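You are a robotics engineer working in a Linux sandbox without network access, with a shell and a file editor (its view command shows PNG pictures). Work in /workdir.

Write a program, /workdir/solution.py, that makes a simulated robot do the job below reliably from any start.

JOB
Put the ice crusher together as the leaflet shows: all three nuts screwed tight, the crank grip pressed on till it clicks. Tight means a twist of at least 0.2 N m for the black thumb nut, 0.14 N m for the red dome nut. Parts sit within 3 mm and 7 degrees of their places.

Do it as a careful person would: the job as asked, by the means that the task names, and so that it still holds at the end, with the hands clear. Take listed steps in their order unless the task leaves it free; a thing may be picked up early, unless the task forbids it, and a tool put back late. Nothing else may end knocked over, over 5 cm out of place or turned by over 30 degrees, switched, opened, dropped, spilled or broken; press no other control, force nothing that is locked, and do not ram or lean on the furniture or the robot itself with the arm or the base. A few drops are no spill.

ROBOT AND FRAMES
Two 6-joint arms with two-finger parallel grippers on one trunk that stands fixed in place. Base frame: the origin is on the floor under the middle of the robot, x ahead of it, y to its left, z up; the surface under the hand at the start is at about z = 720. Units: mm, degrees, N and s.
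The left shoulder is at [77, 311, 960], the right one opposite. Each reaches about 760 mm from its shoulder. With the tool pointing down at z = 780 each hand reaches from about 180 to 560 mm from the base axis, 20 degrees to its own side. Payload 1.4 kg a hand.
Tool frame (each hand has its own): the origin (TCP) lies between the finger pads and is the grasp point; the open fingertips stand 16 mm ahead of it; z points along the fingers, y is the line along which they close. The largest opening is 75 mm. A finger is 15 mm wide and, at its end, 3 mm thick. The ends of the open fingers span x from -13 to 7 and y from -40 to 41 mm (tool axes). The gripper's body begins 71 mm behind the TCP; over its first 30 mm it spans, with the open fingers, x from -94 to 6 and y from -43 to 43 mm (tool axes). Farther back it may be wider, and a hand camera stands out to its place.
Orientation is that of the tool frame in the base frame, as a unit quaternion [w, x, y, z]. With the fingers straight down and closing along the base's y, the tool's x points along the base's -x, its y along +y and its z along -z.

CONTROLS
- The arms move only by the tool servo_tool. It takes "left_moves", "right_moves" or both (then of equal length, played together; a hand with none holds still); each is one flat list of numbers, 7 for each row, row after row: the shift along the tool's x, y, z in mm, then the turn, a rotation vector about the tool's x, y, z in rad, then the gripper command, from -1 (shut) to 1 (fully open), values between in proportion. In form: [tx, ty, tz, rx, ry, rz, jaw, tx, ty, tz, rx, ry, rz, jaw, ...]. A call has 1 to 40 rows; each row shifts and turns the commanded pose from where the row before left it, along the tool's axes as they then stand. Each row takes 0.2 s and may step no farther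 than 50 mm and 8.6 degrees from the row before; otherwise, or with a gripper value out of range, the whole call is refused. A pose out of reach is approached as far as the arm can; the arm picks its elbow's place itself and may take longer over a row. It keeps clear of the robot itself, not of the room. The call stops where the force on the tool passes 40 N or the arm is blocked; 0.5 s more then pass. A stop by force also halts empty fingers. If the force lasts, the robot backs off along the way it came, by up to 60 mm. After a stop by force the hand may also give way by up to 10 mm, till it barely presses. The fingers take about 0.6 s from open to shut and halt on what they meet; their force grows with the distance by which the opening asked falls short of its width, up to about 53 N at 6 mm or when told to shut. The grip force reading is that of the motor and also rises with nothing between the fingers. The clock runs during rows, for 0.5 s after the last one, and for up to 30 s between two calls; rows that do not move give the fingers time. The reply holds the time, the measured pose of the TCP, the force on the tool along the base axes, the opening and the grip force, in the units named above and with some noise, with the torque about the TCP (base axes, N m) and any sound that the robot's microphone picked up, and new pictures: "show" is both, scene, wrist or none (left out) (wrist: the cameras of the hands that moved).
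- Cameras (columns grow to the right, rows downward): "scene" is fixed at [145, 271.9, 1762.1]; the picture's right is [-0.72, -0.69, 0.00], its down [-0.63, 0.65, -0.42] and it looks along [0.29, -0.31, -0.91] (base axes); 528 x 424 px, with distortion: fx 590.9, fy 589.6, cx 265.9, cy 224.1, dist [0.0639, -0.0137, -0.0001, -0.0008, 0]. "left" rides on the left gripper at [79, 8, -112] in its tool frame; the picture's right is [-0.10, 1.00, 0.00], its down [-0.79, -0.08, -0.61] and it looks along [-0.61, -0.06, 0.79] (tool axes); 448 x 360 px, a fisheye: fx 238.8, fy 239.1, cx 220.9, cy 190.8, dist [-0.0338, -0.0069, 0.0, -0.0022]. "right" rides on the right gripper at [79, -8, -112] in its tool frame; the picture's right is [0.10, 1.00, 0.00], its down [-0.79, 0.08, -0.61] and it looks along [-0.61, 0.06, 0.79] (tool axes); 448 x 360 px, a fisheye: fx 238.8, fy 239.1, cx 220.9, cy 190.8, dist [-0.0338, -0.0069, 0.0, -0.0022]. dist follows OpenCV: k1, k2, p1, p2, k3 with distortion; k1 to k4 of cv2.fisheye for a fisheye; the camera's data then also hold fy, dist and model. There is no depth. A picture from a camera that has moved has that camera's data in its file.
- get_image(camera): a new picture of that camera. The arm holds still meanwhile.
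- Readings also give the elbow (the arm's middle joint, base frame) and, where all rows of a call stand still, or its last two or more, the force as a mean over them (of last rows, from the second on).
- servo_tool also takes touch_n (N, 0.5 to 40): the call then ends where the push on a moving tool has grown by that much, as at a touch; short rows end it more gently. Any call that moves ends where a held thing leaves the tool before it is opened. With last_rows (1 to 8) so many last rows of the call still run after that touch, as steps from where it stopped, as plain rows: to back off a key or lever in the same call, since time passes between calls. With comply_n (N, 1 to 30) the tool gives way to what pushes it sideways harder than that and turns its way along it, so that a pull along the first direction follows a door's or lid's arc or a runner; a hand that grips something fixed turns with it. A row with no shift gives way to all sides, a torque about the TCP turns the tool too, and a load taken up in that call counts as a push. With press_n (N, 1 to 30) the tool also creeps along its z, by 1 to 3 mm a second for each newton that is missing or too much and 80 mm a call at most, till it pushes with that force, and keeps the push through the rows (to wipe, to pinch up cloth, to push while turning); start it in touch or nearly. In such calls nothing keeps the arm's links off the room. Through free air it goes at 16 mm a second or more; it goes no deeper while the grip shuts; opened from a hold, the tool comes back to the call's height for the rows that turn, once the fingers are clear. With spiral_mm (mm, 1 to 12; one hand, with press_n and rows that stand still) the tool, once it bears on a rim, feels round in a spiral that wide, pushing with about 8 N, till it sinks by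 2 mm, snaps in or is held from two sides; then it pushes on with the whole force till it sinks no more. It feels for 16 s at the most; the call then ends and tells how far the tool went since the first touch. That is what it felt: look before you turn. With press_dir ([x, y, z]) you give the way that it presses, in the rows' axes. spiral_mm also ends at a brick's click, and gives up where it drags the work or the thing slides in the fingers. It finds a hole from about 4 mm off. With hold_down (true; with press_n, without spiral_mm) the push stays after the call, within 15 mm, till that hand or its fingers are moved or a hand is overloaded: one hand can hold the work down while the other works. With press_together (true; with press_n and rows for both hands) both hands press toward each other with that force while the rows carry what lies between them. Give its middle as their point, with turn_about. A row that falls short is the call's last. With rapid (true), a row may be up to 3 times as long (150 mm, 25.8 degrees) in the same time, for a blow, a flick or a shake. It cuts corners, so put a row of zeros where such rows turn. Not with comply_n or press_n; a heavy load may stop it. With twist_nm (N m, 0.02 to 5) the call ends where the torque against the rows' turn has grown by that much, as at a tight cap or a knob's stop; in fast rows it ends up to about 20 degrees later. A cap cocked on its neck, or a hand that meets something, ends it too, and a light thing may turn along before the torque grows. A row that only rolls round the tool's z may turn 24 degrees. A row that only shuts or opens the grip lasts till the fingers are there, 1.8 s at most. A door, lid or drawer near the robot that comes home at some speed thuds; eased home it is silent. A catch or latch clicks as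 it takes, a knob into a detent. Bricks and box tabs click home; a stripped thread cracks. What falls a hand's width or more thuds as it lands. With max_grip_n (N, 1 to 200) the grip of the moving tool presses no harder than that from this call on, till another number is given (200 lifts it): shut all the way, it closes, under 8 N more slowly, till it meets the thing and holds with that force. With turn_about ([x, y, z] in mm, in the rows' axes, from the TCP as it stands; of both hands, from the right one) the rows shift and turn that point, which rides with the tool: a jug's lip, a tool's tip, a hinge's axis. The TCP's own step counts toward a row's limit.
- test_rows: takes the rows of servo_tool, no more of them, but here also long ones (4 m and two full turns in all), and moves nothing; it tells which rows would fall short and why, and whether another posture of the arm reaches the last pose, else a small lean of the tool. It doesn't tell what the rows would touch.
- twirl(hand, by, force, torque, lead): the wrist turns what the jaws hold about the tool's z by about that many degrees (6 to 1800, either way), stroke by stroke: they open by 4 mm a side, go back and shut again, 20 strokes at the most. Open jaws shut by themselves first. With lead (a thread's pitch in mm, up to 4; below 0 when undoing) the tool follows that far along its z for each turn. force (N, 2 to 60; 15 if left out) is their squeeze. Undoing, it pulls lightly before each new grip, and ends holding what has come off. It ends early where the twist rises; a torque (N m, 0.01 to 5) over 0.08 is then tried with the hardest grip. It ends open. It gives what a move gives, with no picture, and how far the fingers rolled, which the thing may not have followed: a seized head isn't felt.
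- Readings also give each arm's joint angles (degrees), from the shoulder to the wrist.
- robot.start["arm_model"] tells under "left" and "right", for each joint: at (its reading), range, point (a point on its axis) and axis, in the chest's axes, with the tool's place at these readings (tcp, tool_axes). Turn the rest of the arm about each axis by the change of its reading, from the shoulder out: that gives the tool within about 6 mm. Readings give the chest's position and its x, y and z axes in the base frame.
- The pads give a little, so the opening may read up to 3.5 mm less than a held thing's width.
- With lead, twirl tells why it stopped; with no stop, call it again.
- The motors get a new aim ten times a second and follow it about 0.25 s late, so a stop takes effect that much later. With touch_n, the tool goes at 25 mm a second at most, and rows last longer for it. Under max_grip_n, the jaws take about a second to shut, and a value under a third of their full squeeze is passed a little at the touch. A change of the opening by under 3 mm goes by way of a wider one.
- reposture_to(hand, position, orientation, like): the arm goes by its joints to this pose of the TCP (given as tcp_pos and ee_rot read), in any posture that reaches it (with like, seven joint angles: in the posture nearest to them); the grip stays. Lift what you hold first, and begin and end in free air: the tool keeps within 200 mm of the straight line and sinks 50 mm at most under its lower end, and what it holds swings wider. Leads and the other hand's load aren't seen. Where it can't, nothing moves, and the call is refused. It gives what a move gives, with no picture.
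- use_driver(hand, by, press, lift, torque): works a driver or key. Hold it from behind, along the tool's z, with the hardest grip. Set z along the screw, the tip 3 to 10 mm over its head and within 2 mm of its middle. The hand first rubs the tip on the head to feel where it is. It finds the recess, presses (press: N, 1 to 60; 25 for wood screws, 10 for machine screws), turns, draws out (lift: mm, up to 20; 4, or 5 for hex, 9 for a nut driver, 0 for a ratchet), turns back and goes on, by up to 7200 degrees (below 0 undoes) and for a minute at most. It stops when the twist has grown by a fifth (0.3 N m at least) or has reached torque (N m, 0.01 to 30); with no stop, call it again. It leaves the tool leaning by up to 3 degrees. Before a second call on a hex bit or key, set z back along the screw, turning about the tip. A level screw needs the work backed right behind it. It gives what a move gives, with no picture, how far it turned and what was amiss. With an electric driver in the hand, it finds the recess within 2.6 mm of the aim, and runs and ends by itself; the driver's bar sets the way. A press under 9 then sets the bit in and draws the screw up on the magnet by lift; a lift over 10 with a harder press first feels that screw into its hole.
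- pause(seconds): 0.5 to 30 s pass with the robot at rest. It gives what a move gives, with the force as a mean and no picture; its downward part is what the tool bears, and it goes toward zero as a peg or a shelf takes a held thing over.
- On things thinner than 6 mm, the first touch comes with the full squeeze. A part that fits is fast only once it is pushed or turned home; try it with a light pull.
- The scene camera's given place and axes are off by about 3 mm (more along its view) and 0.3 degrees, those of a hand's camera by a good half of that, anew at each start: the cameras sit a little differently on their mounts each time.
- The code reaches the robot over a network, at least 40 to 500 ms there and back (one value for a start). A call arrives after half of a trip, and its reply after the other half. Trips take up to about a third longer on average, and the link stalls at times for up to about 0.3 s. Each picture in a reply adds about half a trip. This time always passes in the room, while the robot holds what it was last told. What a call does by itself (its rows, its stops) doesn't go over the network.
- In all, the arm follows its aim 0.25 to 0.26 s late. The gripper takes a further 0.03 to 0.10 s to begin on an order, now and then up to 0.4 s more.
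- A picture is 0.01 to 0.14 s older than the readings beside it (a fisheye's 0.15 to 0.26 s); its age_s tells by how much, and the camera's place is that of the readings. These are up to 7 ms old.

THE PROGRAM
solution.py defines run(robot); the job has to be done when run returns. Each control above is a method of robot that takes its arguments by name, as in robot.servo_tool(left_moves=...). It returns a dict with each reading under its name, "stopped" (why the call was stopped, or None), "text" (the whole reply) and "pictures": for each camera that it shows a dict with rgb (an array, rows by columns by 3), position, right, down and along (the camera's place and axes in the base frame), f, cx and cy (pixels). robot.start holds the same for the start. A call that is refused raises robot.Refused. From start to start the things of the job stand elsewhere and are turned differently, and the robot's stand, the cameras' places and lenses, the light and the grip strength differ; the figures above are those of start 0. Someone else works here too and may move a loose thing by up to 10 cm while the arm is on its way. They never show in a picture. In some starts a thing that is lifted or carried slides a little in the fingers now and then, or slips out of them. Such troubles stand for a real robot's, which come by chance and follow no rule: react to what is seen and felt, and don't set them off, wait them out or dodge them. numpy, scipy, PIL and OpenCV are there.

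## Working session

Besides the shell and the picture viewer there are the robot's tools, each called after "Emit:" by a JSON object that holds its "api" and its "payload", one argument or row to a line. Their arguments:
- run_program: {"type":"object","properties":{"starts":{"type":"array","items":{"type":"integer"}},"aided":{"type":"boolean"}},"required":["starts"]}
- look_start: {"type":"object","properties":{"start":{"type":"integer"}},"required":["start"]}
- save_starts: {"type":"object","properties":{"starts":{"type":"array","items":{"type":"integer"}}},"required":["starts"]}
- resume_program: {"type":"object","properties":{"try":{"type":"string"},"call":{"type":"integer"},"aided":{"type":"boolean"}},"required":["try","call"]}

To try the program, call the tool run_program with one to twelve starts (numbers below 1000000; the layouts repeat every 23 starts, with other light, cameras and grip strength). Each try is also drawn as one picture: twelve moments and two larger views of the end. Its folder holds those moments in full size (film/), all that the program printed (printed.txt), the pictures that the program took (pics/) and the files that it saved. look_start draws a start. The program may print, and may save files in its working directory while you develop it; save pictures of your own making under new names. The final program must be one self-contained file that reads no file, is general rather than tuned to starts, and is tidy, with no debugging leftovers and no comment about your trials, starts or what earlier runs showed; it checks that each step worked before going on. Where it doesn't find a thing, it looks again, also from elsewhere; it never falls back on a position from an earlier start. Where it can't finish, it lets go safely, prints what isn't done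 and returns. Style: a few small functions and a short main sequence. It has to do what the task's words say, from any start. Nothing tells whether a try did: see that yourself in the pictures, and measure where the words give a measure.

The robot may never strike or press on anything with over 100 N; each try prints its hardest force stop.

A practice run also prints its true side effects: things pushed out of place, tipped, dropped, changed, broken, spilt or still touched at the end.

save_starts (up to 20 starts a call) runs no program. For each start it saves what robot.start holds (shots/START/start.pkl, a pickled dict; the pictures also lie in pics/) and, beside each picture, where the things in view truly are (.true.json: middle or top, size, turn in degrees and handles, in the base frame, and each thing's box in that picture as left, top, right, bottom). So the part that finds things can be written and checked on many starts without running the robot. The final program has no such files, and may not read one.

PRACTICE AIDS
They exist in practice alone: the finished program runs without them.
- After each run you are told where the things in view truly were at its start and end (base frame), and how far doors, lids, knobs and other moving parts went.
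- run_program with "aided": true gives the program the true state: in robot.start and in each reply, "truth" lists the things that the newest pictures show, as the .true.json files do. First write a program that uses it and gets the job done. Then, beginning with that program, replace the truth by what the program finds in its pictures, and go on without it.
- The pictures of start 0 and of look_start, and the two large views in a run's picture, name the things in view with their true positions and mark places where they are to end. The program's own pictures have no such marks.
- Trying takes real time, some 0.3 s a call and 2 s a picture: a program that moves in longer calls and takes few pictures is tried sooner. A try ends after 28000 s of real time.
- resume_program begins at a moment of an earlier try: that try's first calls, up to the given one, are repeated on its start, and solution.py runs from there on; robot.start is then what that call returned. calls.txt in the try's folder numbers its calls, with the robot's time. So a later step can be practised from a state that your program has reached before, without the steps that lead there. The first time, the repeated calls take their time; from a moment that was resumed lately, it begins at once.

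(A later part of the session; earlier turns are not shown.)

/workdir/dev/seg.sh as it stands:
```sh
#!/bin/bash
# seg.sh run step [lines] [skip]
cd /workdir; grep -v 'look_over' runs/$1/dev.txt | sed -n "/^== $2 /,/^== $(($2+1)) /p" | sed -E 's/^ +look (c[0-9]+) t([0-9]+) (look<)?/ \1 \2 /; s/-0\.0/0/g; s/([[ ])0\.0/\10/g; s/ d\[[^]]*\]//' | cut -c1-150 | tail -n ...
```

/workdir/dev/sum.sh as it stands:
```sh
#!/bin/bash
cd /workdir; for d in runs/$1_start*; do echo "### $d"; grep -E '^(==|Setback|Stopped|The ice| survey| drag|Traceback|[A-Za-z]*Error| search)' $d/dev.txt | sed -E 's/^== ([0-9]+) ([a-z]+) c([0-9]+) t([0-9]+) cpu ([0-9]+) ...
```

Emit:
{"api": "run_program", "payload": {
  "starts": [0,2,6,7,9,10,11,12,13,14,15,16],
  "aided": true
}}

```text
start 0: the program ran to its end; ended at 1303 s after 629 calls; force stops 0; side effects: mill crank is still touched; picture: runs/029_start0/film.png
truly, at the start (base frame, mm): crusher stand middle [482.0, 14.0, 803.0], turned -90.0 degrees; steel catch cup middle [540.0, 184.0, 763.0], turned 3.0 degrees; red mill housing middle [467.0, 259.0, 792.0], turned 0.0 degrees; brass bush middle [618.0, 175.0, 726.0], turned -36.0 degrees; toothed ring middle [326.0, 73.0, 748.0], turned 4.0 degrees; toothed rotor middle [596.0, 11.0, 769.0], turned -100.0 degrees; white hopper middle [467.0, -231.0, 754.0], turned 0.0 degrees; blue hopper lid middle [347.0, -151.0, 741.0], turned 180.0 degrees; crank arm middle [263.0, -52.0, 738.0], turned 124.0 degrees; black thumb nut middle [333.0, -17.0, 736.0], turned -151.0 degrees; black thumb nut middle [427.0, 160.0, 736.0], turned 49.0 degrees; red dome nut middle [236.0, -173.0, 730.0], turned 64.0 degrees; black crank grip middle [587.0, 120.0, 737.0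], turned -174.0 degrees; crusher parts board middle [422.0, 14.0, 724.0], turned -90.0 degrees; teal t-shirt middle [490.0, 478.0, 734.0]; folded teal t-shirt middle [402.0, -485.0, 749.0], turned 1.0 degrees
truly, at the end (base frame, mm): crusher stand middle [482.0, 14.0, 803.0], turned -90.0 degrees; steel catch cup middle [483.0, 14.0, 779.0], turned 6.0 degrees; red mill housing middle [482.0, 15.0, 882.0], turned -90.0 degrees; toothed rotor middle [483.0, 15.0, 886.0], turned -68.0 degrees; white hopper middle [482.0, 14.0, 878.0], turned 90.0 degrees; blue hopper lid middle [482.0, 14.0, 909.0], turned -150.0 degrees; crank arm middle [485.0, 45.0, 946.0], turned 86.0 degrees; black thumb nut middle [482.0, -64.0, 878.0], turned -166.0 degrees; black thumb nut middle [482.0, 92.0, 878.0], turned 35.0 degrees; red dome nut middle [236.0, -173.0, 730.0], turned 64.0 degrees; black crank grip middle [587.0, 120.0, 737.0], turned -174.0 degrees; crusher parts board middle [422.0, 14.0, 724.0], turned -90.0 degrees; leaflet middle [746.0, -70.0, 853.0], turned -91.0 degrees; teal t-shirt middle [490.0, 478.0, 734.0]

start 2: the program ran to its end; ended at 1301 s after 680 calls; force stops 0; side effects: mill crank is still touched; picture: runs/029_start2/film.png
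truly, at the start (base frame, mm): crusher stand middle [482.0, 14.0, 803.0], turned -90.0 degrees; steel catch cup middle [368.0, 166.0, 763.0], turned 3.0 degrees; red mill housing middle [467.0, 259.0, 792.0], turned 0.0 degrees; brass bush middle [273.0, 115.0, 735.0], turned 26.0 degrees; toothed ring middle [246.0, 271.0, 744.0], turned 2.0 degrees; toothed rotor middle [489.0, 172.0, 778.0], turned -53.0 degrees; white hopper middle [467.0, -231.0, 754.0], turned 0.0 degrees; blue hopper lid middle [299.0, -148.0, 741.0], turned -6.0 degrees; crank arm middle [375.0, 83.0, 740.0], turned -1.0 degrees; black thumb nut middle [444.0, -116.0, 736.0], turned -61.0 degrees; black thumb nut middle [380.0, -143.0, 736.0], turned 24.0 degrees; red dome nut middle [308.0, -22.0, 739.0], turned 169.0 degrees; black crank grip middle [600.0, -62.0, 737.0], turned -51.0 degrees; crusher parts board middle [422.0, 14.0, 724.0], turned -90.0 degrees; folded teal t-shirt middle [402.0, -485.0, 749.0], turned 1.0 degrees; folded teal t-shirt middle [397.0, -467.0, 729.0], turned -1.0 degrees
truly, at the end (base frame, mm): crusher stand middle [483.0, 14.0, 803.0], turned -90.0 degrees; steel catch cup middle [482.0, 15.0, 779.0], turned -12.0 degrees; red mill housing middle [482.0, 15.0, 882.0], turned -90.0 degrees; toothed rotor middle [482.0, 15.0, 886.0], turned -67.0 degrees; white hopper middle [482.0, 15.0, 878.0], turned 90.0 degrees; blue hopper lid middle [482.0, 16.0, 909.0], turned 25.0 degrees; crank arm middle [505.0, -17.0, 949.0], turned -77.0 degrees; black thumb nut middle [483.0, 92.0, 878.0], turned -104.0 degrees; black thumb nut middle [483.0, -64.0, 878.0], turned 24.0 degrees; red dome nut middle [309.0, -22.0, 739.0], turned 169.0 degrees; black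 crank grip middle [600.0, -62.0, 737.0], turned -51.0 degrees; crusher parts board middle [423.0, 14.0, 724.0], turned -90.0 degrees; folded teal t-shirt middle [402.0, -485.0, 749.0], turned 1.0 degrees; leaflet middle [773.0, 39.0, 853.0], turned -86.0 degrees; folded teal t-shirt middle [397.0, -467.0, 729.0], turned -1.0 degrees

start 6: the program ran to its end; ended at 1302 s after 640 calls; force stops 0; side effects: mill crank is still touched; picture: runs/029_start6/film.png
truly, at the start (base frame, mm): crusher stand middle [457.0, -366.0, 803.0], turned -135.0 degrees; steel catch cup middle [548.0, -209.0, 763.0], turned -67.0 degrees; red mill housing middle [620.0, -182.0, 792.0], turned -45.0 degrees; brass bush middle [362.0, -361.0, 735.0], turned 118.0 degrees; toothed ring middle [583.0, 17.0, 739.0], turned 147.0 degrees; toothed rotor middle [615.0, -254.0, 778.0], turned 121.0 degrees; white hopper middle [273.0, -529.0, 754.0], turned -45.0 degrees; blue hopper lid middle [245.0, -387.0, 741.0], turned 135.0 degrees; crank arm middle [408.0, -157.0, 740.0], turned -96.0 degrees; black thumb nut middle [467.0, -497.0, 730.0], turned 30.0 degrees; black thumb nut middle [424.0, -281.0, 736.0], turned -138.0 degrees; red dome nut middle [210.0, -290.0, 730.0], turned -150.0 degrees; black crank grip middle [460.0, -14.0, 737.0], turned 33.0 degrees; crusher parts board middle [415.0, -324.0, 724.0], turned -135.0 degrees
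truly, at the end (base frame, mm): crusher stand middle [459.0, -366.0, 803.0], turned -135.0 degrees; steel catch cup middle [460.0, -365.0, 779.0], turned -112.0 degrees; red mill housing middle [460.0, -365.0, 882.0], turned -135.0 degrees; brass bush middle [460.0, -365.0, 831.0], turned -155.0 degrees; toothed ring middle [459.0, -365.0, 842.0], turned 103.0 degrees; toothed rotor middle [460.0, -365.0, 886.0], turned 97.0 degrees; white hopper middle [459.0, -366.0, 878.0], turned 45.0 degrees; blue hopper lid middle [459.0, -365.0, 909.0], turned -149.0 degrees; crank arm middle [439.0, -383.0, 943.0], turned -142.0 degrees; black thumb nut middle [404.0, -421.0, 878.0], turned 42.0 degrees; black thumb nut middle [514.0, -310.0, 878.0], turned -137.0 degrees; red dome nut middle [210.0, -290.0, 730.0], turned -150.0 degrees; black crank grip middle [460.0, -14.0, 737.0], turned 33.0 degrees; crusher parts board middle [416.0, -323.0, 724.0], turned -135.0 degrees; leaflet middle [609.0, -580.0, 853.0], turned -130.0 degrees

start 7: the program ran to its end; ended at 1301 s after 700 calls; force stops 0; side effects: mill crank is still touched; picture: runs/029_start7/film.png
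truly, at the start (base frame, mm): crusher stand middle [457.0, -296.0, 803.0], turned -135.0 degrees; steel catch cup middle [585.0, -185.0, 763.0], turned 70.0 degrees; red mill housing middle [620.0, -112.0, 792.0], turned -45.0 degrees; brass bush middle [325.0, -146.0, 735.0], turned 141.0 degrees; toothed ring middle [403.0, -23.0, 745.0], turned 4.0 degrees; toothed rotor middle [603.0, -323.0, 769.0], turned 53.0 degrees; white hopper middle [273.0, -458.0, 754.0], turned -45.0 degrees; blue hopper lid middle [245.0, -317.0, 741.0], turned 135.0 degrees; crank arm middle [354.0, -113.0, 740.0], turned -47.0 degrees; black thumb nut middle [400.0, -206.0, 736.0], turned -100.0 degrees; black thumb nut middle [521.0, -410.0, 728.0], turned -84.0 degrees; red dome nut middle [350.0, -267.0, 739.0], turned -100.0 degrees; black crank grip middle [195.0, -265.0, 746.0], turned 50.0 degrees; crusher parts board middle [415.0, -253.0, 724.0], turned -135.0 degrees; leaflet middle [629.0, -498.0, 853.0], turned -137.0 degrees; folded teal t-shirt middle [48.0, -591.0, 749.0], turned -44.0 degrees
truly, at the end (base frame, mm): crusher stand middle [457.0, -296.0, 803.0], turned -135.0 degrees; steel catch cup middle [457.0, -295.0, 779.0], turned 70.0 degrees; red mill housing middle [456.0, -296.0, 882.0], turned -135.0 degrees; toothed rotor middle [456.0, -295.0, 886.0], turned 37.0 degrees; white hopper middle [456.0, -296.0, 878.0], turned 45.0 degrees; blue hopper lid middle [455.0, -296.0, 909.0], turned 45.0 degrees; crank arm middle [482.0, -297.0, 945.0], turned 0.0 degrees; black thumb nut middle [512.0, -240.0, 878.0], turned -100.0 degrees; black thumb nut middle [401.0, -351.0, 878.0], turned -97.0 degrees; red dome nut middle [350.0, -267.0, 739.0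], turned -100.0 degrees; black crank grip middle [195.0, -265.0, 746.0], turned 50.0 degrees; crusher parts board middle [414.0, -253.0, 724.0], turned -135.0 degrees; leaflet middle [629.0, -498.0, 853.0], turned -137.0 degrees

start 9: the program ran to its end; ended at 1302 s after 571 calls; force stops 0; side effects: mill crank is still touched; picture: runs/029_start9/film.png
truly, at the start (base frame, mm): crusher stand middle [482.0, -36.0, 803.0], turned -90.0 degrees; steel catch cup middle [397.0, 124.0, 763.0], turned 180.0 degrees; red mill housing middle [467.0, 209.0, 792.0], turned 0.0 degrees; brass bush middle [399.0, -15.0, 735.0], turned -8.0 degrees; toothed ring middle [314.0, 204.0, 748.0], turned 180.0 degrees; toothed rotor middle [346.0, 127.0, 778.0], turned 69.0 degrees; white hopper middle [467.0, -281.0, 754.0], turned 0.0 degrees; blue hopper lid middle [318.0, -121.0, 741.0], turned 22.0 degrees; crank arm middle [314.0, 18.0, 740.0], turned -100.0 degrees; black thumb nut middle [591.0, -107.0, 728.0], turned 34.0 degrees; black thumb nut middle [236.0, 39.0, 728.0], turned -57.0 degrees; red dome nut middle [276.0, -228.0, 739.0], turned -28.0 degrees; black crank grip middle [241.0, 210.0, 737.0], turned -147.0 degrees; crusher parts board middle [422.0, -36.0, 724.0], turned -90.0 degrees; folded teal t-shirt middle [402.0, -535.0, 749.0], turned 1.0 degrees; folded teal t-shirt middle [397.0, -517.0, 729.0], turned -1.0 degrees
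truly, at the end (base frame, mm): crusher stand middle [482.0, -33.0, 803.0], turned -90.0 degrees; steel catch cup middle [482.0, -33.0, 779.0], turned 149.0 degrees; red mill housing middle [482.0, -32.0, 882.0], turned -90.0 degrees; toothed rotor middle [482.0, -32.0, 886.0], turned 72.0 degrees; white hopper middle [482.0, -32.0, 878.0], turned 90.0 degrees; blue hopper lid middle [482.0, -32.0, 909.0], turned 36.0 degrees; crank arm middle [484.0, -59.0, 945.0], turned -78.0 degrees; black thumb nut middle [482.0, 45.0, 878.0], turned 77.0 degrees; black thumb nut middle [483.0, -111.0, 878.0], turned -116.0 degrees; red dome nut middle [277.0, -226.0, 739.0], turned -28.0 degrees; black crank grip middle [241.0, 210.0, 737.0], turned -147.0 degrees; crusher parts board middle [422.0, -34.0, 724.0], turned -90.0 degrees; leaflet middle [755.0, -142.0, 853.0], turned -80.0 degrees; teal t-shirt middle [490.0, 428.0, 734.0]

start 10: the program ran to its end; ended at 1302 s after 548 calls; force stops 1, the hardest at 40 N; side effects: mill dome is still touched; picture: runs/029_start10/film.png
truly, at the start (base frame, mm): crusher stand middle [482.0, 14.0, 803.0], turned -90.0 degrees; steel catch cup middle [246.0, 156.0, 758.0], turned 5.0 degrees; red mill housing middle [466.0, 233.0, 792.0], turned 165.0 degrees; brass bush middle [570.0, 135.0, 735.0], turned -30.0 degrees; toothed ring middle [263.0, 312.0, 745.0], turned 44.0 degrees; toothed rotor middle [351.0, 107.0, 778.0], turned 48.0 degrees; white hopper middle [467.0, -231.0, 754.0], turned 0.0 degrees; blue hopper lid middle [347.0, -151.0, 741.0], turned 180.0 degrees; crank arm middle [330.0, -50.0, 740.0], turned -156.0 degrees; black thumb nut middle [601.0, -123.0, 728.0],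 turned -20.0 degrees; black thumb nut middle [594.0, 53.0, 728.0], turned 78.0 degrees; red dome nut middle [246.0, -130.0, 730.0], turned -25.0 degrees; black crank grip middle [241.0, -220.0, 737.0], turned 77.0 degrees; crusher parts board middle [422.0, 14.0, 724.0], turned -90.0 degrees; folded teal t-shirt middle [402.0, -485.0, 749.0], turned 1.0 degrees
truly, at the end (base frame, mm): crusher stand middle [482.0, 15.0, 803.0], turned -90.0 degrees; steel catch cup middle [483.0, 15.0, 779.0], turned -115.0 degrees; red mill housing middle [483.0, 16.0, 882.0], turned 90.0 degrees; toothed rotor middle [483.0, 16.0, 886.0], turned 13.0 degrees; white hopper middle [482.0, 16.0, 878.0], turned 90.0 degrees; blue hopper lid middle [482.0, 16.0, 909.0], turned -153.0 degrees; crank arm middle [472.0, -15.0, 930.0], turned -104.0 degrees; black thumb nut middle [482.0, -63.0, 878.0], turned -6.0 degrees; black thumb nut middle [482.0, 93.0, 878.0], turned 77.0 degrees; red dome nut middle [483.0, 16.0, 958.0], turned 66.0 degrees; black crank grip middle [241.0, -220.0, 737.0], turned 77.0 degrees; crusher parts board middle [422.0, 14.0, 724.0], turned -90.0 degrees; folded teal t-shirt middle [402.0, -485.0, 749.0], turned 1.0 degrees; leaflet middle [738.0, -26.0, 853.0], turned -91.0 degrees; folded teal t-shirt middle [397.0, -467.0, 729.0], turned -1.0 degrees

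start 11: the program ran to its end; ended at 987 s after 448 calls; force stops 0; side effects: none; picture: runs/029_start11/film.png
truly, at the start (base frame, mm): crusher stand middle [582.0, 14.0, 803.0], turned -90.0 degrees; steel catch cup middle [497.0, 174.0, 763.0], turned 180.0 degrees; red mill housing middle [567.0, 259.0, 792.0], turned 0.0 degrees; brass bush middle [722.0, 97.0, 726.0], turned 147.0 degrees; toothed ring middle [384.0, 258.0, 748.0], turned 61.0 degrees; toothed rotor middle [489.0, 25.0, 778.0], turned -39.0 degrees; white hopper middle [567.0, -231.0, 754.0], turned 0.0 degrees; blue hopper lid middle [434.0, -152.0, 741.0], turned 0.0 degrees; crank arm middle [415.0, 118.0, 740.0], turned 91.0 degrees; black thumb nut middle [352.0, -27.0, 728.0], turned -140.0 degrees; black thumb nut middle [730.0, 51.0, 728.0], turned -86.0 degrees; red dome nut middle [412.0, -246.0, 739.0], turned 180.0 degrees; black crank grip middle [336.0, -96.0, 737.0], turned 138.0 degrees; folded teal t-shirt middle [502.0, -485.0, 749.0], turned 1.0 degrees; folded teal t-shirt middle [497.0, -468.0, 729.0], turned -1.0 degrees; crusher parts board middle [522.0, 14.0, 724.0], turned -90.0 degrees
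truly, at the end (base frame, mm): crusher stand middle [540.0, 23.0, 803.0], turned -88.0 degrees; steel catch cup middle [540.0, 23.0, 779.0], turned -178.0 degrees; red mill housing middle [539.0, 23.0, 882.0], turned -88.0 degrees; toothed ring middle [538.0, 23.0, 842.0], turned 34.0 degrees; toothed rotor middle [538.0, 23.0, 886.0], turned -50.0 degrees; white hopper middle [540.0, 23.0, 878.0], turned 92.0 degrees; blue hopper lid middle [434.0, -152.0, 741.0], turned 0.0 degrees; crank arm middle [415.0, 119.0, 740.0], turned 91.0 degrees; black thumb nut middle [352.0, -27.0, 728.0], turned -140.0 degrees; black thumb nut middle [730.0, 51.0, 728.0], turned -86.0 degrees; red dome nut middle [412.0, -246.0, 739.0], turned 180.0 degrees; black crank grip middle [336.0, -96.0, 737.0], turned 138.0 degrees; folded teal t-shirt middle [502.0, -485.0, 749.0], turned 1.0 degrees; folded teal t-shirt middle [497.0, -468.0, 729.0], turned -1.0 degrees; teal t-shirt middle [590.0, 478.0, 734.0]

start 12: the program ran to its end; ended at 1300 s after 662 calls; force stops 0; side effects: mill crank is still touched; picture: runs/029_start12/film.png
truly, at the start (base frame, mm): crusher stand middle [482.0, -36.0, 803.0], turned -90.0 degrees; steel catch cup middle [427.0, 132.0, 763.0], turned -92.0 degrees; red mill housing middle [467.0, 209.0, 792.0], turned 0.0 degrees; brass bush middle [246.0, -191.0, 726.0], turned -43.0 degrees; toothed ring middle [303.0, 174.0, 748.0], turned 20.0 degrees; toothed rotor middle [606.0, 20.0, 769.0], turned -176.0 degrees; white hopper middle [467.0, -281.0, 754.0], turned 0.0 degrees; blue hopper lid middle [363.0, -110.0, 741.0], turned 10.0 degrees; crank arm middle [339.0, 16.0, 740.0], turned 165.0 degrees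; black thumb nut middle [320.0, -201.0, 736.0], turned -135.0 degrees; black thumb nut middle [617.0, -105.0, 728.0], turned -19.0 degrees; red dome nut middle [243.0, -37.0, 730.0], turned -144.0 degrees; black crank grip middle [276.0, -127.0, 746.0], turned 153.0 degrees; teal t-shirt middle [490.0, 428.0, 734.0]; folded teal t-shirt middle [402.0, -535.0, 749.0], turned 1.0 degrees; folded teal t-shirt middle [397.0, -517.0, 729.0], turned -1.0 degrees
truly, at the end (base frame, mm): crusher stand middle [483.0, -37.0, 803.0], turned -90.0 degrees; steel catch cup middle [482.0, -37.0, 779.0], turned -122.0 degrees; red mill housing middle [482.0, -38.0, 882.0], turned -90.0 degrees; toothed rotor middle [482.0, -38.0, 886.0], turned 166.0 degrees; white hopper middle [482.0, -38.0, 878.0], turned 90.0 degrees; blue hopper lid middle [483.0, -38.0, 909.0], turned 9.0 degrees; crank arm middle [484.0, -20.0, 956.0], turned 89.0 degrees; black thumb nut middle [483.0, -115.0, 878.0], turned -135.0 degrees; black thumb nut middle [483.0, 41.0, 878.0], turned -34.0 degrees; red dome nut middle [243.0, -37.0, 730.0], turned -144.0 degrees; black crank grip middle [277.0, -128.0, 746.0], turned 153.0 degrees; crusher parts board middle [423.0, -37.0, 724.0], turned -90.0 degrees; folded teal t-shirt middle [402.0, -535.0, 749.0], turned 1.0 degrees; folded teal t-shirt middle [397.0, -517.0, 729.0], turned -1.0 degrees; leaflet middle [775.0, -130.0, 853.0], turned -89.0 degrees

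start 13: the program ran to its end; ended at 1301 s after 689 calls; force stops 0; side effects: mill body is still touched; mill rotor is still touched; mill crank is still touched; picture: runs/029_start13/film.png
truly, at the start (base frame, mm): crusher stand middle [532.0, -36.0, 803.0], turned -90.0 degrees; steel catch cup middle [498.0, 136.0, 763.0], turned -12.0 degrees; red mill housing middle [517.0, 209.0, 792.0], turned 0.0 degrees; brass bush middle [329.0, 301.0, 726.0], turned -74.0 degrees; toothed ring middle [328.0, 90.0, 748.0], turned 104.0 degrees; toothed rotor middle [674.0, -95.0, 769.0], turned 38.0 degrees; white hopper middle [517.0, -281.0, 754.0], turned 0.0 degrees; blue hopper lid middle [397.0, -201.0, 741.0], turned 180.0 degrees; crank arm middle [400.0, -15.0, 740.0], turned 77.0 degrees; black thumb nut middle [295.0, -140.0, 728.0], turned 163.0 degrees; black thumb nut middle [588.0, 112.0, 736.0], turned 178.0 degrees; red dome nut middle [389.0, -95.0, 739.0], turned 77.0 degrees; black crank grip middle [341.0, -17.0, 746.0], turned -31.0 degrees; crusher parts board middle [472.0, -36.0, 724.0], turned -90.0 degrees
truly, at the end (base frame, mm): crusher stand middle [532.0, -37.0, 803.0], turned -90.0 degrees; steel catch cup middle [533.0, -36.0, 779.0], turned -42.0 degrees; red mill housing middle [532.0, -38.0, 882.0], turned -90.0 degrees; toothed rotor middle [532.0, -38.0, 886.0], turned 36.0 degrees; white hopper middle [533.0, -37.0, 878.0], turned 90.0 degrees; blue hopper lid middle [532.0, -38.0, 909.0], turned -165.0 degrees; crank arm middle [534.0, -66.0, 950.0], turned 86.0 degrees; black thumb nut middle [532.0, -115.0, 878.0], turned 132.0 degrees; black thumb nut middle [532.0, 41.0, 878.0], turned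 178.0 degrees; red dome nut middle [389.0, -96.0, 739.0], turned 77.0 degrees; black crank grip middle [341.0, -18.0, 746.0], turned -31.0 degrees; crusher parts board middle [472.0, -37.0, 724.0], turned -90.0 degrees; leaflet middle [833.0, 23.0, 853.0], turned -93.0 degrees; folded teal t-shirt middle [452.0, -535.0, 749.0], turned 1.0 degrees; folded teal t-shirt middle [447.0, -518.0, 729.0], turned -1.0 degrees

start 14: the program ran to its end; ended at 831 s after 382 calls; force stops 3, the hardest at 40 N; side effects: none; picture: runs/029_start14/film.png
truly, at the start (base frame, mm): crusher stand middle [482.0, 14.0, 803.0], turned -90.0 degrees; steel catch cup middle [452.0, 179.0, 763.0], turned 85.0 degrees; red mill housing middle [467.0, 259.0, 792.0], turned 0.0 degrees; brass bush middle [443.0, -144.0, 735.0], turned -153.0 degrees; toothed ring middle [333.0, 212.0, 748.0], turned 161.0 degrees; toothed rotor middle [591.0, 100.0, 769.0], turned 40.0 degrees; white hopper middle [467.0, -231.0, 754.0], turned 0.0 degrees; blue hopper lid middle [347.0, -151.0, 741.0], turned 180.0 degrees; crank arm middle [311.0, 116.0, 740.0], turned 50.0 degrees; black thumb nut middle [589.0, -13.0, 732.0], turned -85.0 degrees; black thumb nut middle [378.0, -22.0, 736.0], turned -2.0 degrees; red dome nut middle [298.0, -212.0, 739.0], turned -148.0 degrees; black crank grip middle [545.0, -103.0, 746.0], turned 123.0 degrees; crusher parts board middle [422.0, 14.0, 724.0], turned -90.0 degrees; folded teal t-shirt middle [402.0, -485.0, 749.0], turned 1.0 degrees; folded teal t-shirt middle [397.0, -467.0, 729.0], turned -1.0 degrees
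truly, at the end (base frame, mm): crusher stand middle [482.0, 14.0, 803.0], turned -90.0 degrees; steel catch cup middle [483.0, 14.0, 779.0], turned 85.0 degrees; red mill housing middle [481.0, 14.0, 882.0], turned -90.0 degrees; toothed ring middle [481.0, 14.0, 842.0], turned 147.0 degrees; toothed rotor middle [482.0, 14.0, 886.0], turned 25.0 degrees; white hopper middle [481.0, 14.0, 878.0], turned 90.0 degrees; blue hopper lid middle [347.0, -151.0, 741.0], turned 180.0 degrees; crank arm middle [311.0, 116.0, 740.0], turned 50.0 degrees; black thumb nut middle [613.0, -22.0, 732.0], turned -135.0 degrees; black thumb nut middle [378.0, -22.0, 736.0], turned -2.0 degrees; red dome nut middle [298.0, -212.0, 739.0], turned -148.0 degrees; black crank grip middle [545.0, -103.0, 746.0], turned 123.0 degrees; folded teal t-shirt middle [402.0, -485.0, 749.0], turned 1.0 degrees; folded teal t-shirt middle [397.0, -467.0, 729.0], turned -1.0 degrees; teal t-shirt middle [490.0, 478.0, 734.0]

start 15: the program ran to its end; ended at 1303 s after 678 calls; force stops 0; side effects: mill nut0 is still touched; mill nut0 does not stay where it was left; picture: runs/029_start15/film.png
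truly, at the start (base frame, mm): crusher stand middle [637.0, 32.0, 803.0], turned 140.0 degrees; steel catch cup middle [497.0, 174.0, 763.0], turned 180.0 degrees; red mill housing middle [567.0, 259.0, 792.0], turned 0.0 degrees; brass bush middle [347.0, 227.0, 726.0], turned -29.0 degrees; toothed ring middle [414.0, 254.0, 748.0], turned 180.0 degrees; toothed rotor middle [400.0, 386.0, 769.0], turned -74.0 degrees; white hopper middle [567.0, -231.0, 754.0], turned 0.0 degrees; blue hopper lid middle [447.0, -151.0, 741.0], turned 180.0 degrees; crank arm middle [447.0, 44.0, 740.0], turned 172.0 degrees; black thumb nut middle [705.0, -251.0, 728.0], turned 84.0 degrees; black thumb nut middle [381.0, -56.0, 736.0], turned 95.0 degrees; red dome nut middle [605.0, -141.0, 739.0], turned 134.0 degrees; black crank grip middle [330.0, 116.0, 737.0], turned -124.0 degrees; crusher parts board middle [522.0, 14.0, 724.0], turned -90.0 degrees
truly, at the end (base frame, mm): crusher stand middle [539.0, -54.0, 803.0], turned 114.0 degrees; steel catch cup middle [540.0, -54.0, 779.0], turned 155.0 degrees; red mill housing middle [538.0, -53.0, 882.0], turned -66.0 degrees; toothed rotor middle [538.0, -54.0, 886.0], turned -128.0 degrees; white hopper middle [539.0, -54.0, 878.0], turned -66.0 degrees; blue hopper lid middle [426.0, 121.0, 741.0], turned -151.0 degrees; crank arm middle [413.0, -137.0, 740.0], turned 123.0 degrees; black thumb nut middle [569.0, -126.0, 888.0], turned 137.0 degrees; black thumb nut middle [508.0, 18.0, 878.0], turned 101.0 degrees; red dome nut middle [603.0, -150.0, 739.0], turned 151.0 degrees; black crank grip middle [330.0, 116.0, 737.0], turned -124.0 degrees; crusher parts board middle [522.0, 14.0, 724.0], turned -90.0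 degrees; leaflet middle [879.0, -65.0, 853.0], turned -90.0 degrees; folded teal t-shirt middle [502.0, -485.0, 749.0], turned 1.0 degrees; folded teal t-shirt middle [497.0, -468.0, 729.0], turned -1.0 degrees; teal t-shirt middle [590.0, 478.0, 734.0]

start 16: the program ran to its end; ended at 1301 s after 615 calls; force stops 1, the hardest at 40 N; side effects: none; picture: runs/029_start16/film.png
truly, at the start (base frame, mm): crusher stand middle [482.0, 14.0, 803.0], turned -90.0 degrees; steel catch cup middle [381.0, 160.0, 763.0], turned 87.0 degrees; red mill housing middle [467.0, 259.0, 792.0], turned 0.0 degrees; brass bush middle [286.0, -51.0, 735.0], turned 26.0 degrees; toothed ring middle [287.0, 39.0, 748.0], turned -133.0 degrees; toothed rotor middle [612.0, 84.0, 769.0], turned 147.0 degrees; white hopper middle [467.0, -231.0, 754.0], turned 0.0 degrees; blue hopper lid middle [347.0, -151.0, 741.0], turned 180.0 degrees; crank arm middle [591.0, -41.0, 734.0], turned -77.0 degrees; black thumb nut middle [488.0, 190.0, 736.0], turned -2.0 degrees; black thumb nut middle [538.0, -104.0, 736.0], turned -95.0 degrees; red dome nut middle [401.0, -13.0, 739.0], turned 100.0 degrees; black crank grip middle [280.0, -191.0, 746.0], turned 45.0 degrees; crusher parts board middle [422.0, 14.0, 724.0], turned -90.0 degrees; folded teal t-shirt middle [402.0, -485.0, 749.0], turned 1.0 degrees; folded teal t-shirt middle [397.0, -467.0, 729.0], turned -1.0 degrees
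truly, at the end (base frame, mm): crusher stand middle [483.0, 16.0, 803.0], turned -90.0 degrees; steel catch cup middle [484.0, 16.0, 779.0], turned 102.0 degrees; red mill housing middle [483.0, 17.0, 882.0], turned -90.0 degrees; toothed rotor middle [483.0, 17.0, 886.0], turned 153.0 degrees; white hopper middle [482.0, 16.0, 878.0], turned 90.0 degrees; blue hopper lid middle [483.0, 17.0, 909.0], turned -149.0 degrees; crank arm middle [319.0, 13.0, 740.0], turned -135.0 degrees; black thumb nut middle [483.0, 94.0, 878.0], turned -17.0 degrees; black thumb nut middle [483.0, -62.0, 878.0], turned -156.0 degrees; red dome nut middle [402.0, -12.0, 739.0], turned 100.0 degrees; black crank grip middle [281.0, -190.0, 746.0], turned 45.0 degrees; crusher parts board middle [423.0, 15.0, 724.0], turned -90.0 degrees; teal t-shirt middle [490.0, 478.0, 734.0]; leaflet middle [773.0, -50.0, 853.0], turned -97.0 degrees
```

```bash
cd /workdir; dev/sum.sh 029 1500; grep -h scores runs/029*/dev.txt
```

```text
### runs/029_start0
 search bush c41 t106  survey c82 t198 stand 1 cup 2 housing 3 bush 2 ring 2 rotor 1 hopper 4 nut 2 nut 2 lid 2 crank 3 (tilt 14/14) dome 3 grip 2 [0 cup c82 t198] [1 housing c117 t279] [2 bush c144 t332] [3 ring c174 t382] [4 rotor c213 t455] [5 hopper c245 t519] [6 nut c280 t588] [7 nut c308 t644] [8 lid c340 t713] Setback: the lid is not where it should be.  search lid c355 t754 [9 crank c409 t852] Stopped: CAP 

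### runs/029_start10
 survey c44 t126 stand 2 cup 2 (tilt 12/10) housing 1 bush 2 ring 2 (tilt 11/12) rotor 2 hopper 6 nut 5 nut 2 lid 4 crank 4 dome 5 grip 5 [0 cup c44 t126] [1 housing c75 t212] [2 bush c107 t288] [3 ring c135 t346] [4 rotor c164 t412] Setback: the rotor is not where it should be. Setback: the rotor has slipped out.  search rotor c183 t457 [5 hopper c225 t560] Setback: the hopper is not where it should be.  search hopper c236 t586 [6 nut c278 t676] [7 nut c309 t742] [8 lid c343 t816] [9 crank c382 t904] Setback: the crank does not sit right. [10 dome c503 t1193] Stopped: CAP 

### runs/029_start11
 survey c46 t122 stand 2 cup 2 housing 1 bush 4 ring 2 rotor 2 hopper 6 nut 2 nut 3 lid 4 crank 3 dome 4 grip 4 [0 cup c46 t122]  drag c64 t157 [580.0 12.7] -91 to [487.9 12.9] -111 Setback: the stand is not where it should be.  search stand c87 t199  drag c120 t263 [556.5 21.0] -75 to [518.5 62.6] -91  drag c137 t299 [538.7 10.5] -88 to [518.8 87.6] -91  drag c154 t338 [539.8 18.0] -87 to [518.8 87.6] -91 [1 housing c200 t445] [2 bush c231 t507] [3 ring c264 t572] [4 rotor c299 t644] [5 hopper c331 t712] [6 nut c362 t774] Setback: no hand can take the nut. Setback: no hand can take the nut. Setback: no hand can take the nut. Setback: no hand can take the nut. Setback: no hand can take the nut. Setback: no hand can take the nut. Setback: no hand can take the nut. Stopped: the nut could not be fitted. Not done: nut, nut, lid, crank, dome, grip. 

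### runs/029_start12
 survey c44 t104 stand 2 cup 2 housing 2 bush 4 ring 1 rotor 3 hopper 5 nut 4 nut 4 lid 3 crank 1 dome 2 grip 3 [0 cup c44 t104] [1 housing c70 t165] [2 bush c110 t244] [3 ring c140 t302] Setback: the ring is not where it should be.  search ring c155 t335 [4 rotor c194 t406] [5 hopper c230 t474] [6 nut c262 t531] [7 nut c297 t593] [8 lid c329 t652] [9 crank c368 t726] Setback: the crank does not go on. Stopped: CAP 

### runs/029_start13
 survey c46 t112 stand 4 cup 4 housing 8 bush 10 ring 3 rotor 8 hopper 9 nut 5 nut 7 lid 7 crank 2 dome 3 grip 1 [0 cup c46 t112] [1 housing c76 t180] [2 bush c112 t250] [3 ring c148 t316] [4 rotor c181 t369] [5 hopper c210 t418] [6 nut c238 t466] [7 nut c270 t523] [8 lid c302 t580] [9 crank c341 t646] Setback: the crank does not go on. Setback: the crank is not where it should be. Setback: the fingers missed the crank. Setback: the fingers missed the crank. Setback: the crank is not where it should be. Setback: the fingers missed the crank.  search crank c578 t1098 Stopped: CAP 

### runs/029_start14
 survey c46 t127 stand 5 cup 8 housing 8 bush 5 ring 5 rotor 8 hopper 6 nut 3 nut 9 (tilt 90/87) lid 3 crank 4 dome 4 grip 7 [0 cup c46 t127] [1 housing c76 t201] [2 bush c103 t258] [3 ring c133 t315] [4 rotor c171 t392] [5 hopper c205 t460] [6 nut c240 t530] Setback: the fingers missed the nut. Setback: the nut is not where it should be. Setback: the fingers missed the nut. Setback: the fingers missed the nut. Setback: the fingers missed the nut. Setback: the nut is not where it should be. Setback: the nut is not where it should be. Stopped: the nut could not be fitted. Not done: nut, nut, lid, crank, dome, grip. 

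### runs/029_start15
 search housing c36 t56  search lid c49 t110  search bush c62 t136  search dome c78 t166  search nut c101 t214  search crank c119 t253  search rotor c130 t273  survey c146 t305 stand 28 cup 16 housing 23 bush 16 ring 17 rotor 11 hopper 16 nut 144 (tilt 0/90) nut 15 lid 16 crank 17 dome 30 grip 141 (tilt 0/90) [0 cup c146 t305]  drag c191 t381 [632.3 3.9] -44 to [507.4 -48.0] -69 Setback: the stand is not where it should be.  search stand c213 t428  drag c227 t451 [575.2 2.5] -23 to [507.4 -48.0] -69 Setback: the stand is not where it should be.  search stand c249 t492  drag c263 t514 [578.5 7.0] -20 to [507.4 -48.0] -69 Setback: the stand is not where it should be.  search stand c285 t560  drag c299 t582 [571.6 3.2] -18 to [507.4 -48.0] -69 Setback: the stand is not where it should be.  search stand c322 t622  drag c336 t644 [568.0 -1.2] -22 to [507.4 -48.0] -69 Setback: the stand is not where it should be.  search stand c361 t693  drag c375 t716 [571.0 3.0] -18 to [507.4 -48.0] -69 [1 housing c422 t821] [2 bush c460 t894] [3 ring c496 t958] [4 rotor c526 t1005] [5 hopper c564 t1080] [6 nut c601 t1149] [7 nut c633 t1212] Setback: the nut is not where it should be.  search nut c652 t1262 Stopped: CAP 

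### runs/029_start16
 survey c44 t113 stand 5 cup 6 housing 7 bush 2 ring 3 rotor 5 hopper 3 nut 6 nut 4 lid 2 crank 4 (tilt 28/25) dome 4 grip 1 [0 cup c44 t113] [1 housing c75 t190] [2 bush c103 t249] [3 ring c126 t296] [4 rotor c158 t356] [5 hopper c187 t412] [6 nut c220 t480] [7 nut c245 t525] [8 lid c278 t588] [9 crank c316 t665] Setback: no hand can take the crank. Setback: no hand can take the crank. Setback: no hand can take the crank.  search crank c342 t721 Setback: the crank does not go on. Stopped: CAP 

### runs/029_start2
 survey c44 t101 stand 3 cup 4 housing 3 bush 2 (tilt 0/10) ring 1 (tilt 10/8) rotor 2 hopper 4 nut 3 nut 3 lid 2 crank 3 dome 2 grip 4 [0 cup c44 t101] [1 housing c77 t180] [2 bush c105 t232] [3 ring c134 t288] [4 rotor c171 t353] [5 hopper c205 t420] [6 nut c235 t477] [7 nut c267 t538] [8 lid c295 t589] [9 crank c333 t661] Setback: the crank does not go on. Stopped: CAP 

### runs/029_start6
 survey c40 t106 stand 4 cup 2 housing 3 bush 4 ring 2 rotor 3 hopper 5 nut 3 nut 4 (tilt 19/19) lid 5 crank 11 (tilt 0/21) dome 5 grip 3 [0 cup c40 t106] [1 housing c66 t166] [2 bush c97 t223] [3 ring c147 t315] [4 rotor c180 t371] [5 hopper c297 t612] [6 nut c329 t674] [7 nut c358 t727] [8 lid c389 t785] [9 crank c430 t868] Stopped: CAP 

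### runs/029_start7
 survey c40 t94 stand 5 cup 3 housing 4 bush 6 ring 5 (tilt 11/9) rotor 6 hopper 7 nut 4 nut 6 lid 7 crank 4 dome 6 grip 6 (tilt 0/11) [0 cup c40 t94] [1 housing c72 t162] [2 bush c107 t222] [3 ring c132 t265] [4 rotor c158 t309] [5 hopper c190 t362] [6 nut c220 t417] [7 nut c247 t464] [8 lid c273 t507] [9 crank c311 t576] Setback: the crank does not go on. Stopped: CAP 

### runs/029_start9
 survey c44 t125 stand 2 cup 4 housing 3 bush 1 ring 3 rotor 6 hopper 2 nut 2 nut 2 lid 0 crank 1 dome 1 grip 3 [0 cup c44 t125] [1 housing c76 t211] [2 bush c105 t272] [3 ring c139 t342] [4 rotor c170 t406] Setback: the rotor is not where it should be. Setback: the rotor is not where it should be. [5 hopper c240 t571] [6 nut c268 t628] [7 nut c294 t684] [8 lid c323 t748] [9 crank c366 t838] Stopped: CAP 

  scores stand 0.61 housing 0.52 lid 0.84 hopper 0.90 bush 0.26 dome 0.64 grip 0.77 nut 0.75 ring 0.94 cup 0.74 crank 0.81 rotor 0.44
  scores stand 0.56 housing 0.55 lid 0.84 hopper 0.89 bush 0.59 dome 0.75 grip 0.71 nut 0.69 ring 0.53 cup 0.50 crank 0.86 rotor 0.59
  scores stand 0.64 housing 0.57 lid 0.71 hopper 0.85 bush 0.64 dome 0.83 grip 0.79 nut 0.71 ring 0.74 cup 0.86 crank 0.87 rotor 0.65
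  scores stand 0.61 housing 0.38 lid 0.83 hopper 0.90 bush 0.54 dome 0.76 grip 0.82 nut 0.69 ring 0.75 cup 0.80 crank 0.89 rotor 0.42
  scores stand 0.63 housing 0.42 lid 0.83 hopper 0.90 bush 0.55 dome 0.82 grip 0.73 nut 0.71 ring 0.81 cup 0.74 crank 0.87 rotor 0.39
  scores stand 0.67 housing 0.54 lid 0.84 hopper 0.90 bush 0.78 dome 0.77 grip 0.82 nut 0.56 ring 0.94 cup 0.89 crank 0.88 rotor 0.50
  scores stand 0.40 hopper 0.44 dome 0.27 grip 0.32 nut 0.27 ring 0.40 cup 0.52
  scores stand 0.67 housing 0.55 lid 0.78 hopper 0.87 bush 0.61 dome 0.72 grip 0.75 nut 0.79 ring 0.83 cup 0.84 crank 0.35 rotor 0.54
  scores stand 0.65 housing 0.60 lid 0.82 hopper 0.89 bush 0.68 dome 0.85 grip 0.85 nut 0.84 ring 0.69 cup 0.87 crank 0.89 rotor 0.59
  scores stand 0.62 housing 0.40 lid 0.80 hopper 0.93 bush 0.68 dome 0.71 grip 0.86 nut 0.81 ring 0.66 cup 0.90 crank 0.87 rotor 0.51
  scores stand 0.61 housing 0.44 lid 0.52 hopper 0.76 bush 0.68 dome 0.78 grip 0.52 nut 0.81 ring 0.71 cup 0.86 crank 0.83 rotor 0.45
  scores stand 0.56 housing 0.40 lid 0.84 hopper 0.86 bush 0.65 dome 0.67 grip 0.71 nut 0.72 ring 0.79 cup 0.78 crank 0.90 rotor 0.63
```

```bash
cd /workdir; dev/seg.sh 029_start2 9 75; dev/seg.sh 029_start7 9 50
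```

```text
== 9 crank c333 t661 cpu 95
 take crank c333 t661 left pitch 42 at [345.7 82.0 729.0] q [-46.  29. 137. -23.  28. -35.]
 c336 669 glance l crank sup 0.68 err[1.5 -2.3 0] tilt 0/0 yaw 0
 c338 672 glance l crank sup 0.60 err[0 -3.2 0] tilt 0/0 yaw -0
 c342 677 glance l crank sup 0.46 err[0.8 -2.2 0.6] tilt 0/1 yaw 0
  width 12.9
 c345 688 approach l crank sup 0.34 err[1.8 0.1 1.8] tilt 1/1 yaw -0 st 0.61[1.0 -2.7]
  q [-29.  40.  53.  59. -36.  55.]
 c351 695 hover l crank sup 0.33 err[2.2 0 2.5] tilt 1/1 yaw 0 st 0.56[1.0 -2.5]
   land c354 [-0.2 0.2] rise -5.1 h inf
   sunk c355 [0 -0.3] rise -9.9 h inf
   -> True (0, 0)
 c358 707 hover l crank sup 0.35 err[1.7 0.2 1.7] tilt 1/1 yaw -0 st 0.55[1.1 -2.3]
   swing to -73
 c362 713 hover l crank sup 0.26 err[1.9 -0.4 1.2] tilt 0/0 yaw 0 st 0.57[1.0 -2.5]
   land c366 [-2.3 0.5] rise -0.6 h inf
   scan c367 [-1.7 0.5] rise -0.9 h -0.1
   scan c368 [0.9 -0.6] rise -0.4 h 0.7
   scan c369 [2.5 1.9] rise -0.8 h 0.6
   scan c370 [3.2 0.6] rise -0.6 h 0.9
   scan c371 [4.2 2.0] rise -0.5 h 1.2
   -> False (3, 0)
 c377 744 hover l crank sup 0.26 err[1.7 -0.2 1.8] tilt 1/0 yaw -0 st 0.55[1.1 -2.4]
   swing to -74
 c384 753 hover l crank sup 0.25 err[1.7 -0.1 1.1] tilt 1/1 yaw -0 st 0.57[1.1 -2.1]
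   land c386 [-4.9 0.3] rise -0.6 h -0.1
   scan c387 [-4.0 -0.4] rise -0.8 h -0.1
   scan c388 [-1.6 -1.5] rise -1.0 h 0
   scan c389 [0.8 -0.5] rise -1.0 h 0.3
   scan c390 [2.2 -1.2] rise -1.0 h 0.6
   scan c391 [3.4 0.4] rise -0.8 h 0.9
   scan c392 [3.9 0.2] rise -0.7 h 1.3
   scan c393 [5.4 2.0] rise -0.7 h 1.5
   -> False (5.5, 0)
 c399 785 hover l crank sup 0.28 err[1.6 0.1 1.7] tilt 1/0 yaw 0 st 0.54[1.1 -2.6]
   swing to -66
 c405 793 hover l crank sup 0.33 err[1.6 -0.7 1.5] tilt 1/0 yaw -0 st 0.58[1.3 -2.7]
   land c407 [-2.6 1.6] rise -0.9 h 0.5
   scan c408 [-1.9 1.5] rise -1.1 h -0.1
   scan c409 [-0.7 0] rise -1.4 h -0.3
   scan c410 [2.2 1.2] rise -1.4 h 0.2
   scan c411 [2.7 0.2] rise -1.1 h 0.5
   scan c412 [4.7 2.6] rise -1.1 h 0.8
   -> False (3, 1.5)
 c416 816 hover l crank sup 0.32 err[1.3 -0.5 1.1] tilt 1/0 yaw -0 st 0.59[1.3 -3.0]
   swing to -78
 c420 822 hover l crank sup 0.21 err[2.3 -0.4 1.6] tilt 1/1 yaw 0 st 0.59[1.5 -2.7]
   land c423 [-2.2 -1.9] rise -0.4 h -1.1
   scan c424 [-1.3 -2.2] rise -0.8 h -1.5
   sunk c425 [-0.1 -1.7] rise -1.5 h -2.1
   scan c426 [1.5 -3.2] rise -0.9 h -1.2
   scan c427 [3.1 -2.2] rise -0.7 h -0.9
   scan c428 [3.4 -1.9] rise -0.8 h -0.8
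   scan c429 [4.3 -1.8] rise -0.7 h -0.5
   -> False (3, -1.5)
 c433 850 hover l crank sup 0.20 err[2.0 -0.2 2.0] tilt 1/0 yaw -0 st 0.55[1.3 -3.0]
   swing to -71
 c437 856 hover l crank sup 0.28 err[1.8 -0.5 2.3] tilt 1/0 yaw -0 st 0.56[1.4 -2.9]
   land c439 [-3.0 0.4] rise -0.4 h -0.5
   scan c440 [-2.1 0] rise -0.5 h -0.5
   scan c441 [-0.4 -0.3] rise -0.9 h -0.6
   scan c442 [0.9 0.4] rise -0.9 h -0.5
   scan c443 [3.1 -0.1] rise -1.0 h -0.2
   scan c444 [3.8 1.3] rise -1.2 h -0.3
   -> False (3, 0)
 c448 880 hover l crank sup 0.29 err[1.3 -0.2 1.6] tilt 1/1 yaw -1 st 0.56[1.3 -3.1]
   swing to -59
 c455 890 hover l crank sup 0.20 err[1.4 -0.4 1.1] tilt 2/1 yaw 0 st 0.54[1.4 -2.9]
   land c461 [-4.2 -0.4] rise -0.8 h 0.3
   scan c462 [-3.7 -0.6] rise -0.9 h 0
   scan c463 [-2.1 -2.0] rise -0.9 h 0.2
   scan c464 [0.2 -0.4] rise -1.1 h 0.3
   scan c465 [1.9 -0.3] rise -1.2 h 0.5
   scan c466 [3.6 1.0] rise -1.0 h 0.9
   scan c467 [4.3 1.6] rise -1.0 h 1.1
== 9 crank c311 t576 cpu 95
 take crank c311 t576 right pitch 30 at [329.1 -88.5 728.3] q [ 41.  33. 120.  22. -29.  89.]
 c314 584 glance r crank sup 0.54 err[-3.9 0.5 2.4] tilt 0/2 yaw -1
 c317 587 glance r crank sup 0.46 err[-2.8 -0.2 1.2] tilt 0/2 yaw -1
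 c324 596 glance r crank sup 0.27 err[-0.3 -2.8 -1.1] tilt 1/2 yaw -1
  width 12.9
 c327 603 approach r crank sup 0.26 err[-2.5 2.8 -2.0] tilt 2/0 yaw -1 st 0.54[-6.4 -0.3]
  q [ -2.  16.  87.  53.  21. -41.]
 c333 610 hover r crank sup 0.25 err[-2.2 2.5 -1.6] tilt 2/0 yaw -1 st 0.49[-6.3 -0.2]
   land c334 [0.1 1.1] rise -3.4 h inf
   sunk c335 [0.1 2.1] rise -12.6 h -9.9
   -> True (0, 0)
 c341 620 hover r crank sup 0.26 err[-2.0 2.7 -1.7] tilt 1/1 yaw -1 st 0.49[-6.6 -0.2]
   swing to 35
 c345 625 hover r crank sup 0.23 err[-1.2 3.7 -1.2] tilt 1/1 yaw 0 st 0.50[-6.1 0.4]
   land c351 [-0.9 -0.4] rise -2.5 h inf
   scan c352 [0.4 1.0] rise -3.0 h -0.4
   scan c353 [0.8 0.7] rise -2.9 h -0.2
   scan c354 [4.1 2.3] rise -2.9 h 0.1
   -> False (3, 0)
 c361 655 hover r crank sup 0.23 err[-1.8 3.0 -1.6] tilt 2/0 yaw -0 st 0.48[-6.1 0.1]
   swing to 40
 c365 660 hover r crank sup 0.25 err[-2.3 2.4 -1.5] tilt 1/0 yaw -1 st 0.47[-6.3 -0.2]
   land c371 [-2.0 1.0] rise -2.3 h -0.8
   scan c372 [-0.9 1.8] rise -2.6 h -0.9
   scan c373 [-0.2 1.7] rise -2.6 h -1.0
   scan c374 [2.9 3.1] rise -2.8 h -0.7
   scan c375 [4.6 1.4] rise -3.4 h -1.3
   sunk c376 [4.2 2.0] rise -4.0 h -1.9
   scan c377 [6.1 1.6] rise -3.3 h -1.0
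   sunk c378 [5.7 1.2] rise -3.9 h -1.7
   -> False (5.5, 0)
 c382 694 hover r crank sup 0.24 err[-2.2 2.2 -1.7] tilt 2/0 yaw -1 st 0.48[-6.7 0.4]
   swing to -12
 c387 702 hover r crank sup 0.32 err[-1.8 -1.8 -1.4] tilt 2/0 yaw -0 st 0.60[-6.2 0.3]
   land c393 [-2.0 0.7] rise -1.9 h 0.1
   scan c394 [-0.4 0.5] rise -2.2 h -0.1
   scan c395 [0.7 -1.5] rise -2.6 h -0.3
   scan c396 [3.9 0.1] rise -3.0 h -0.5
   -> False (3, 1.5)
 c402 732 hover r crank sup 0.32 err[-1.2 -1.6 -1.7] tilt 2/0 yaw -0 st 0.59[-6.2 -0.5]
   swing to 32
 c406 738 hover r crank sup 0.23 err[-1.7 2.5 -1.4] tilt 2/0 yaw -1 st 0.48[-6.5 -0.4]
   land c412 [-1.2 -0.1] rise -2.8 h -0.9
   scan c413 [0 0.8] rise -3.0 h -1.0
   scan c414 [0.9 0.8] rise -2.7 h -0.7
   scan c415 [4.4 1.9] rise -3.2 h -0.7
   -> False (3, -1.5)
 c422 769 hover r crank sup 0.20 err[-0.9 1.4 -1.4] tilt 1/1 yaw -0 st 0.49[-6.6 0.4]
   swing to 40
```

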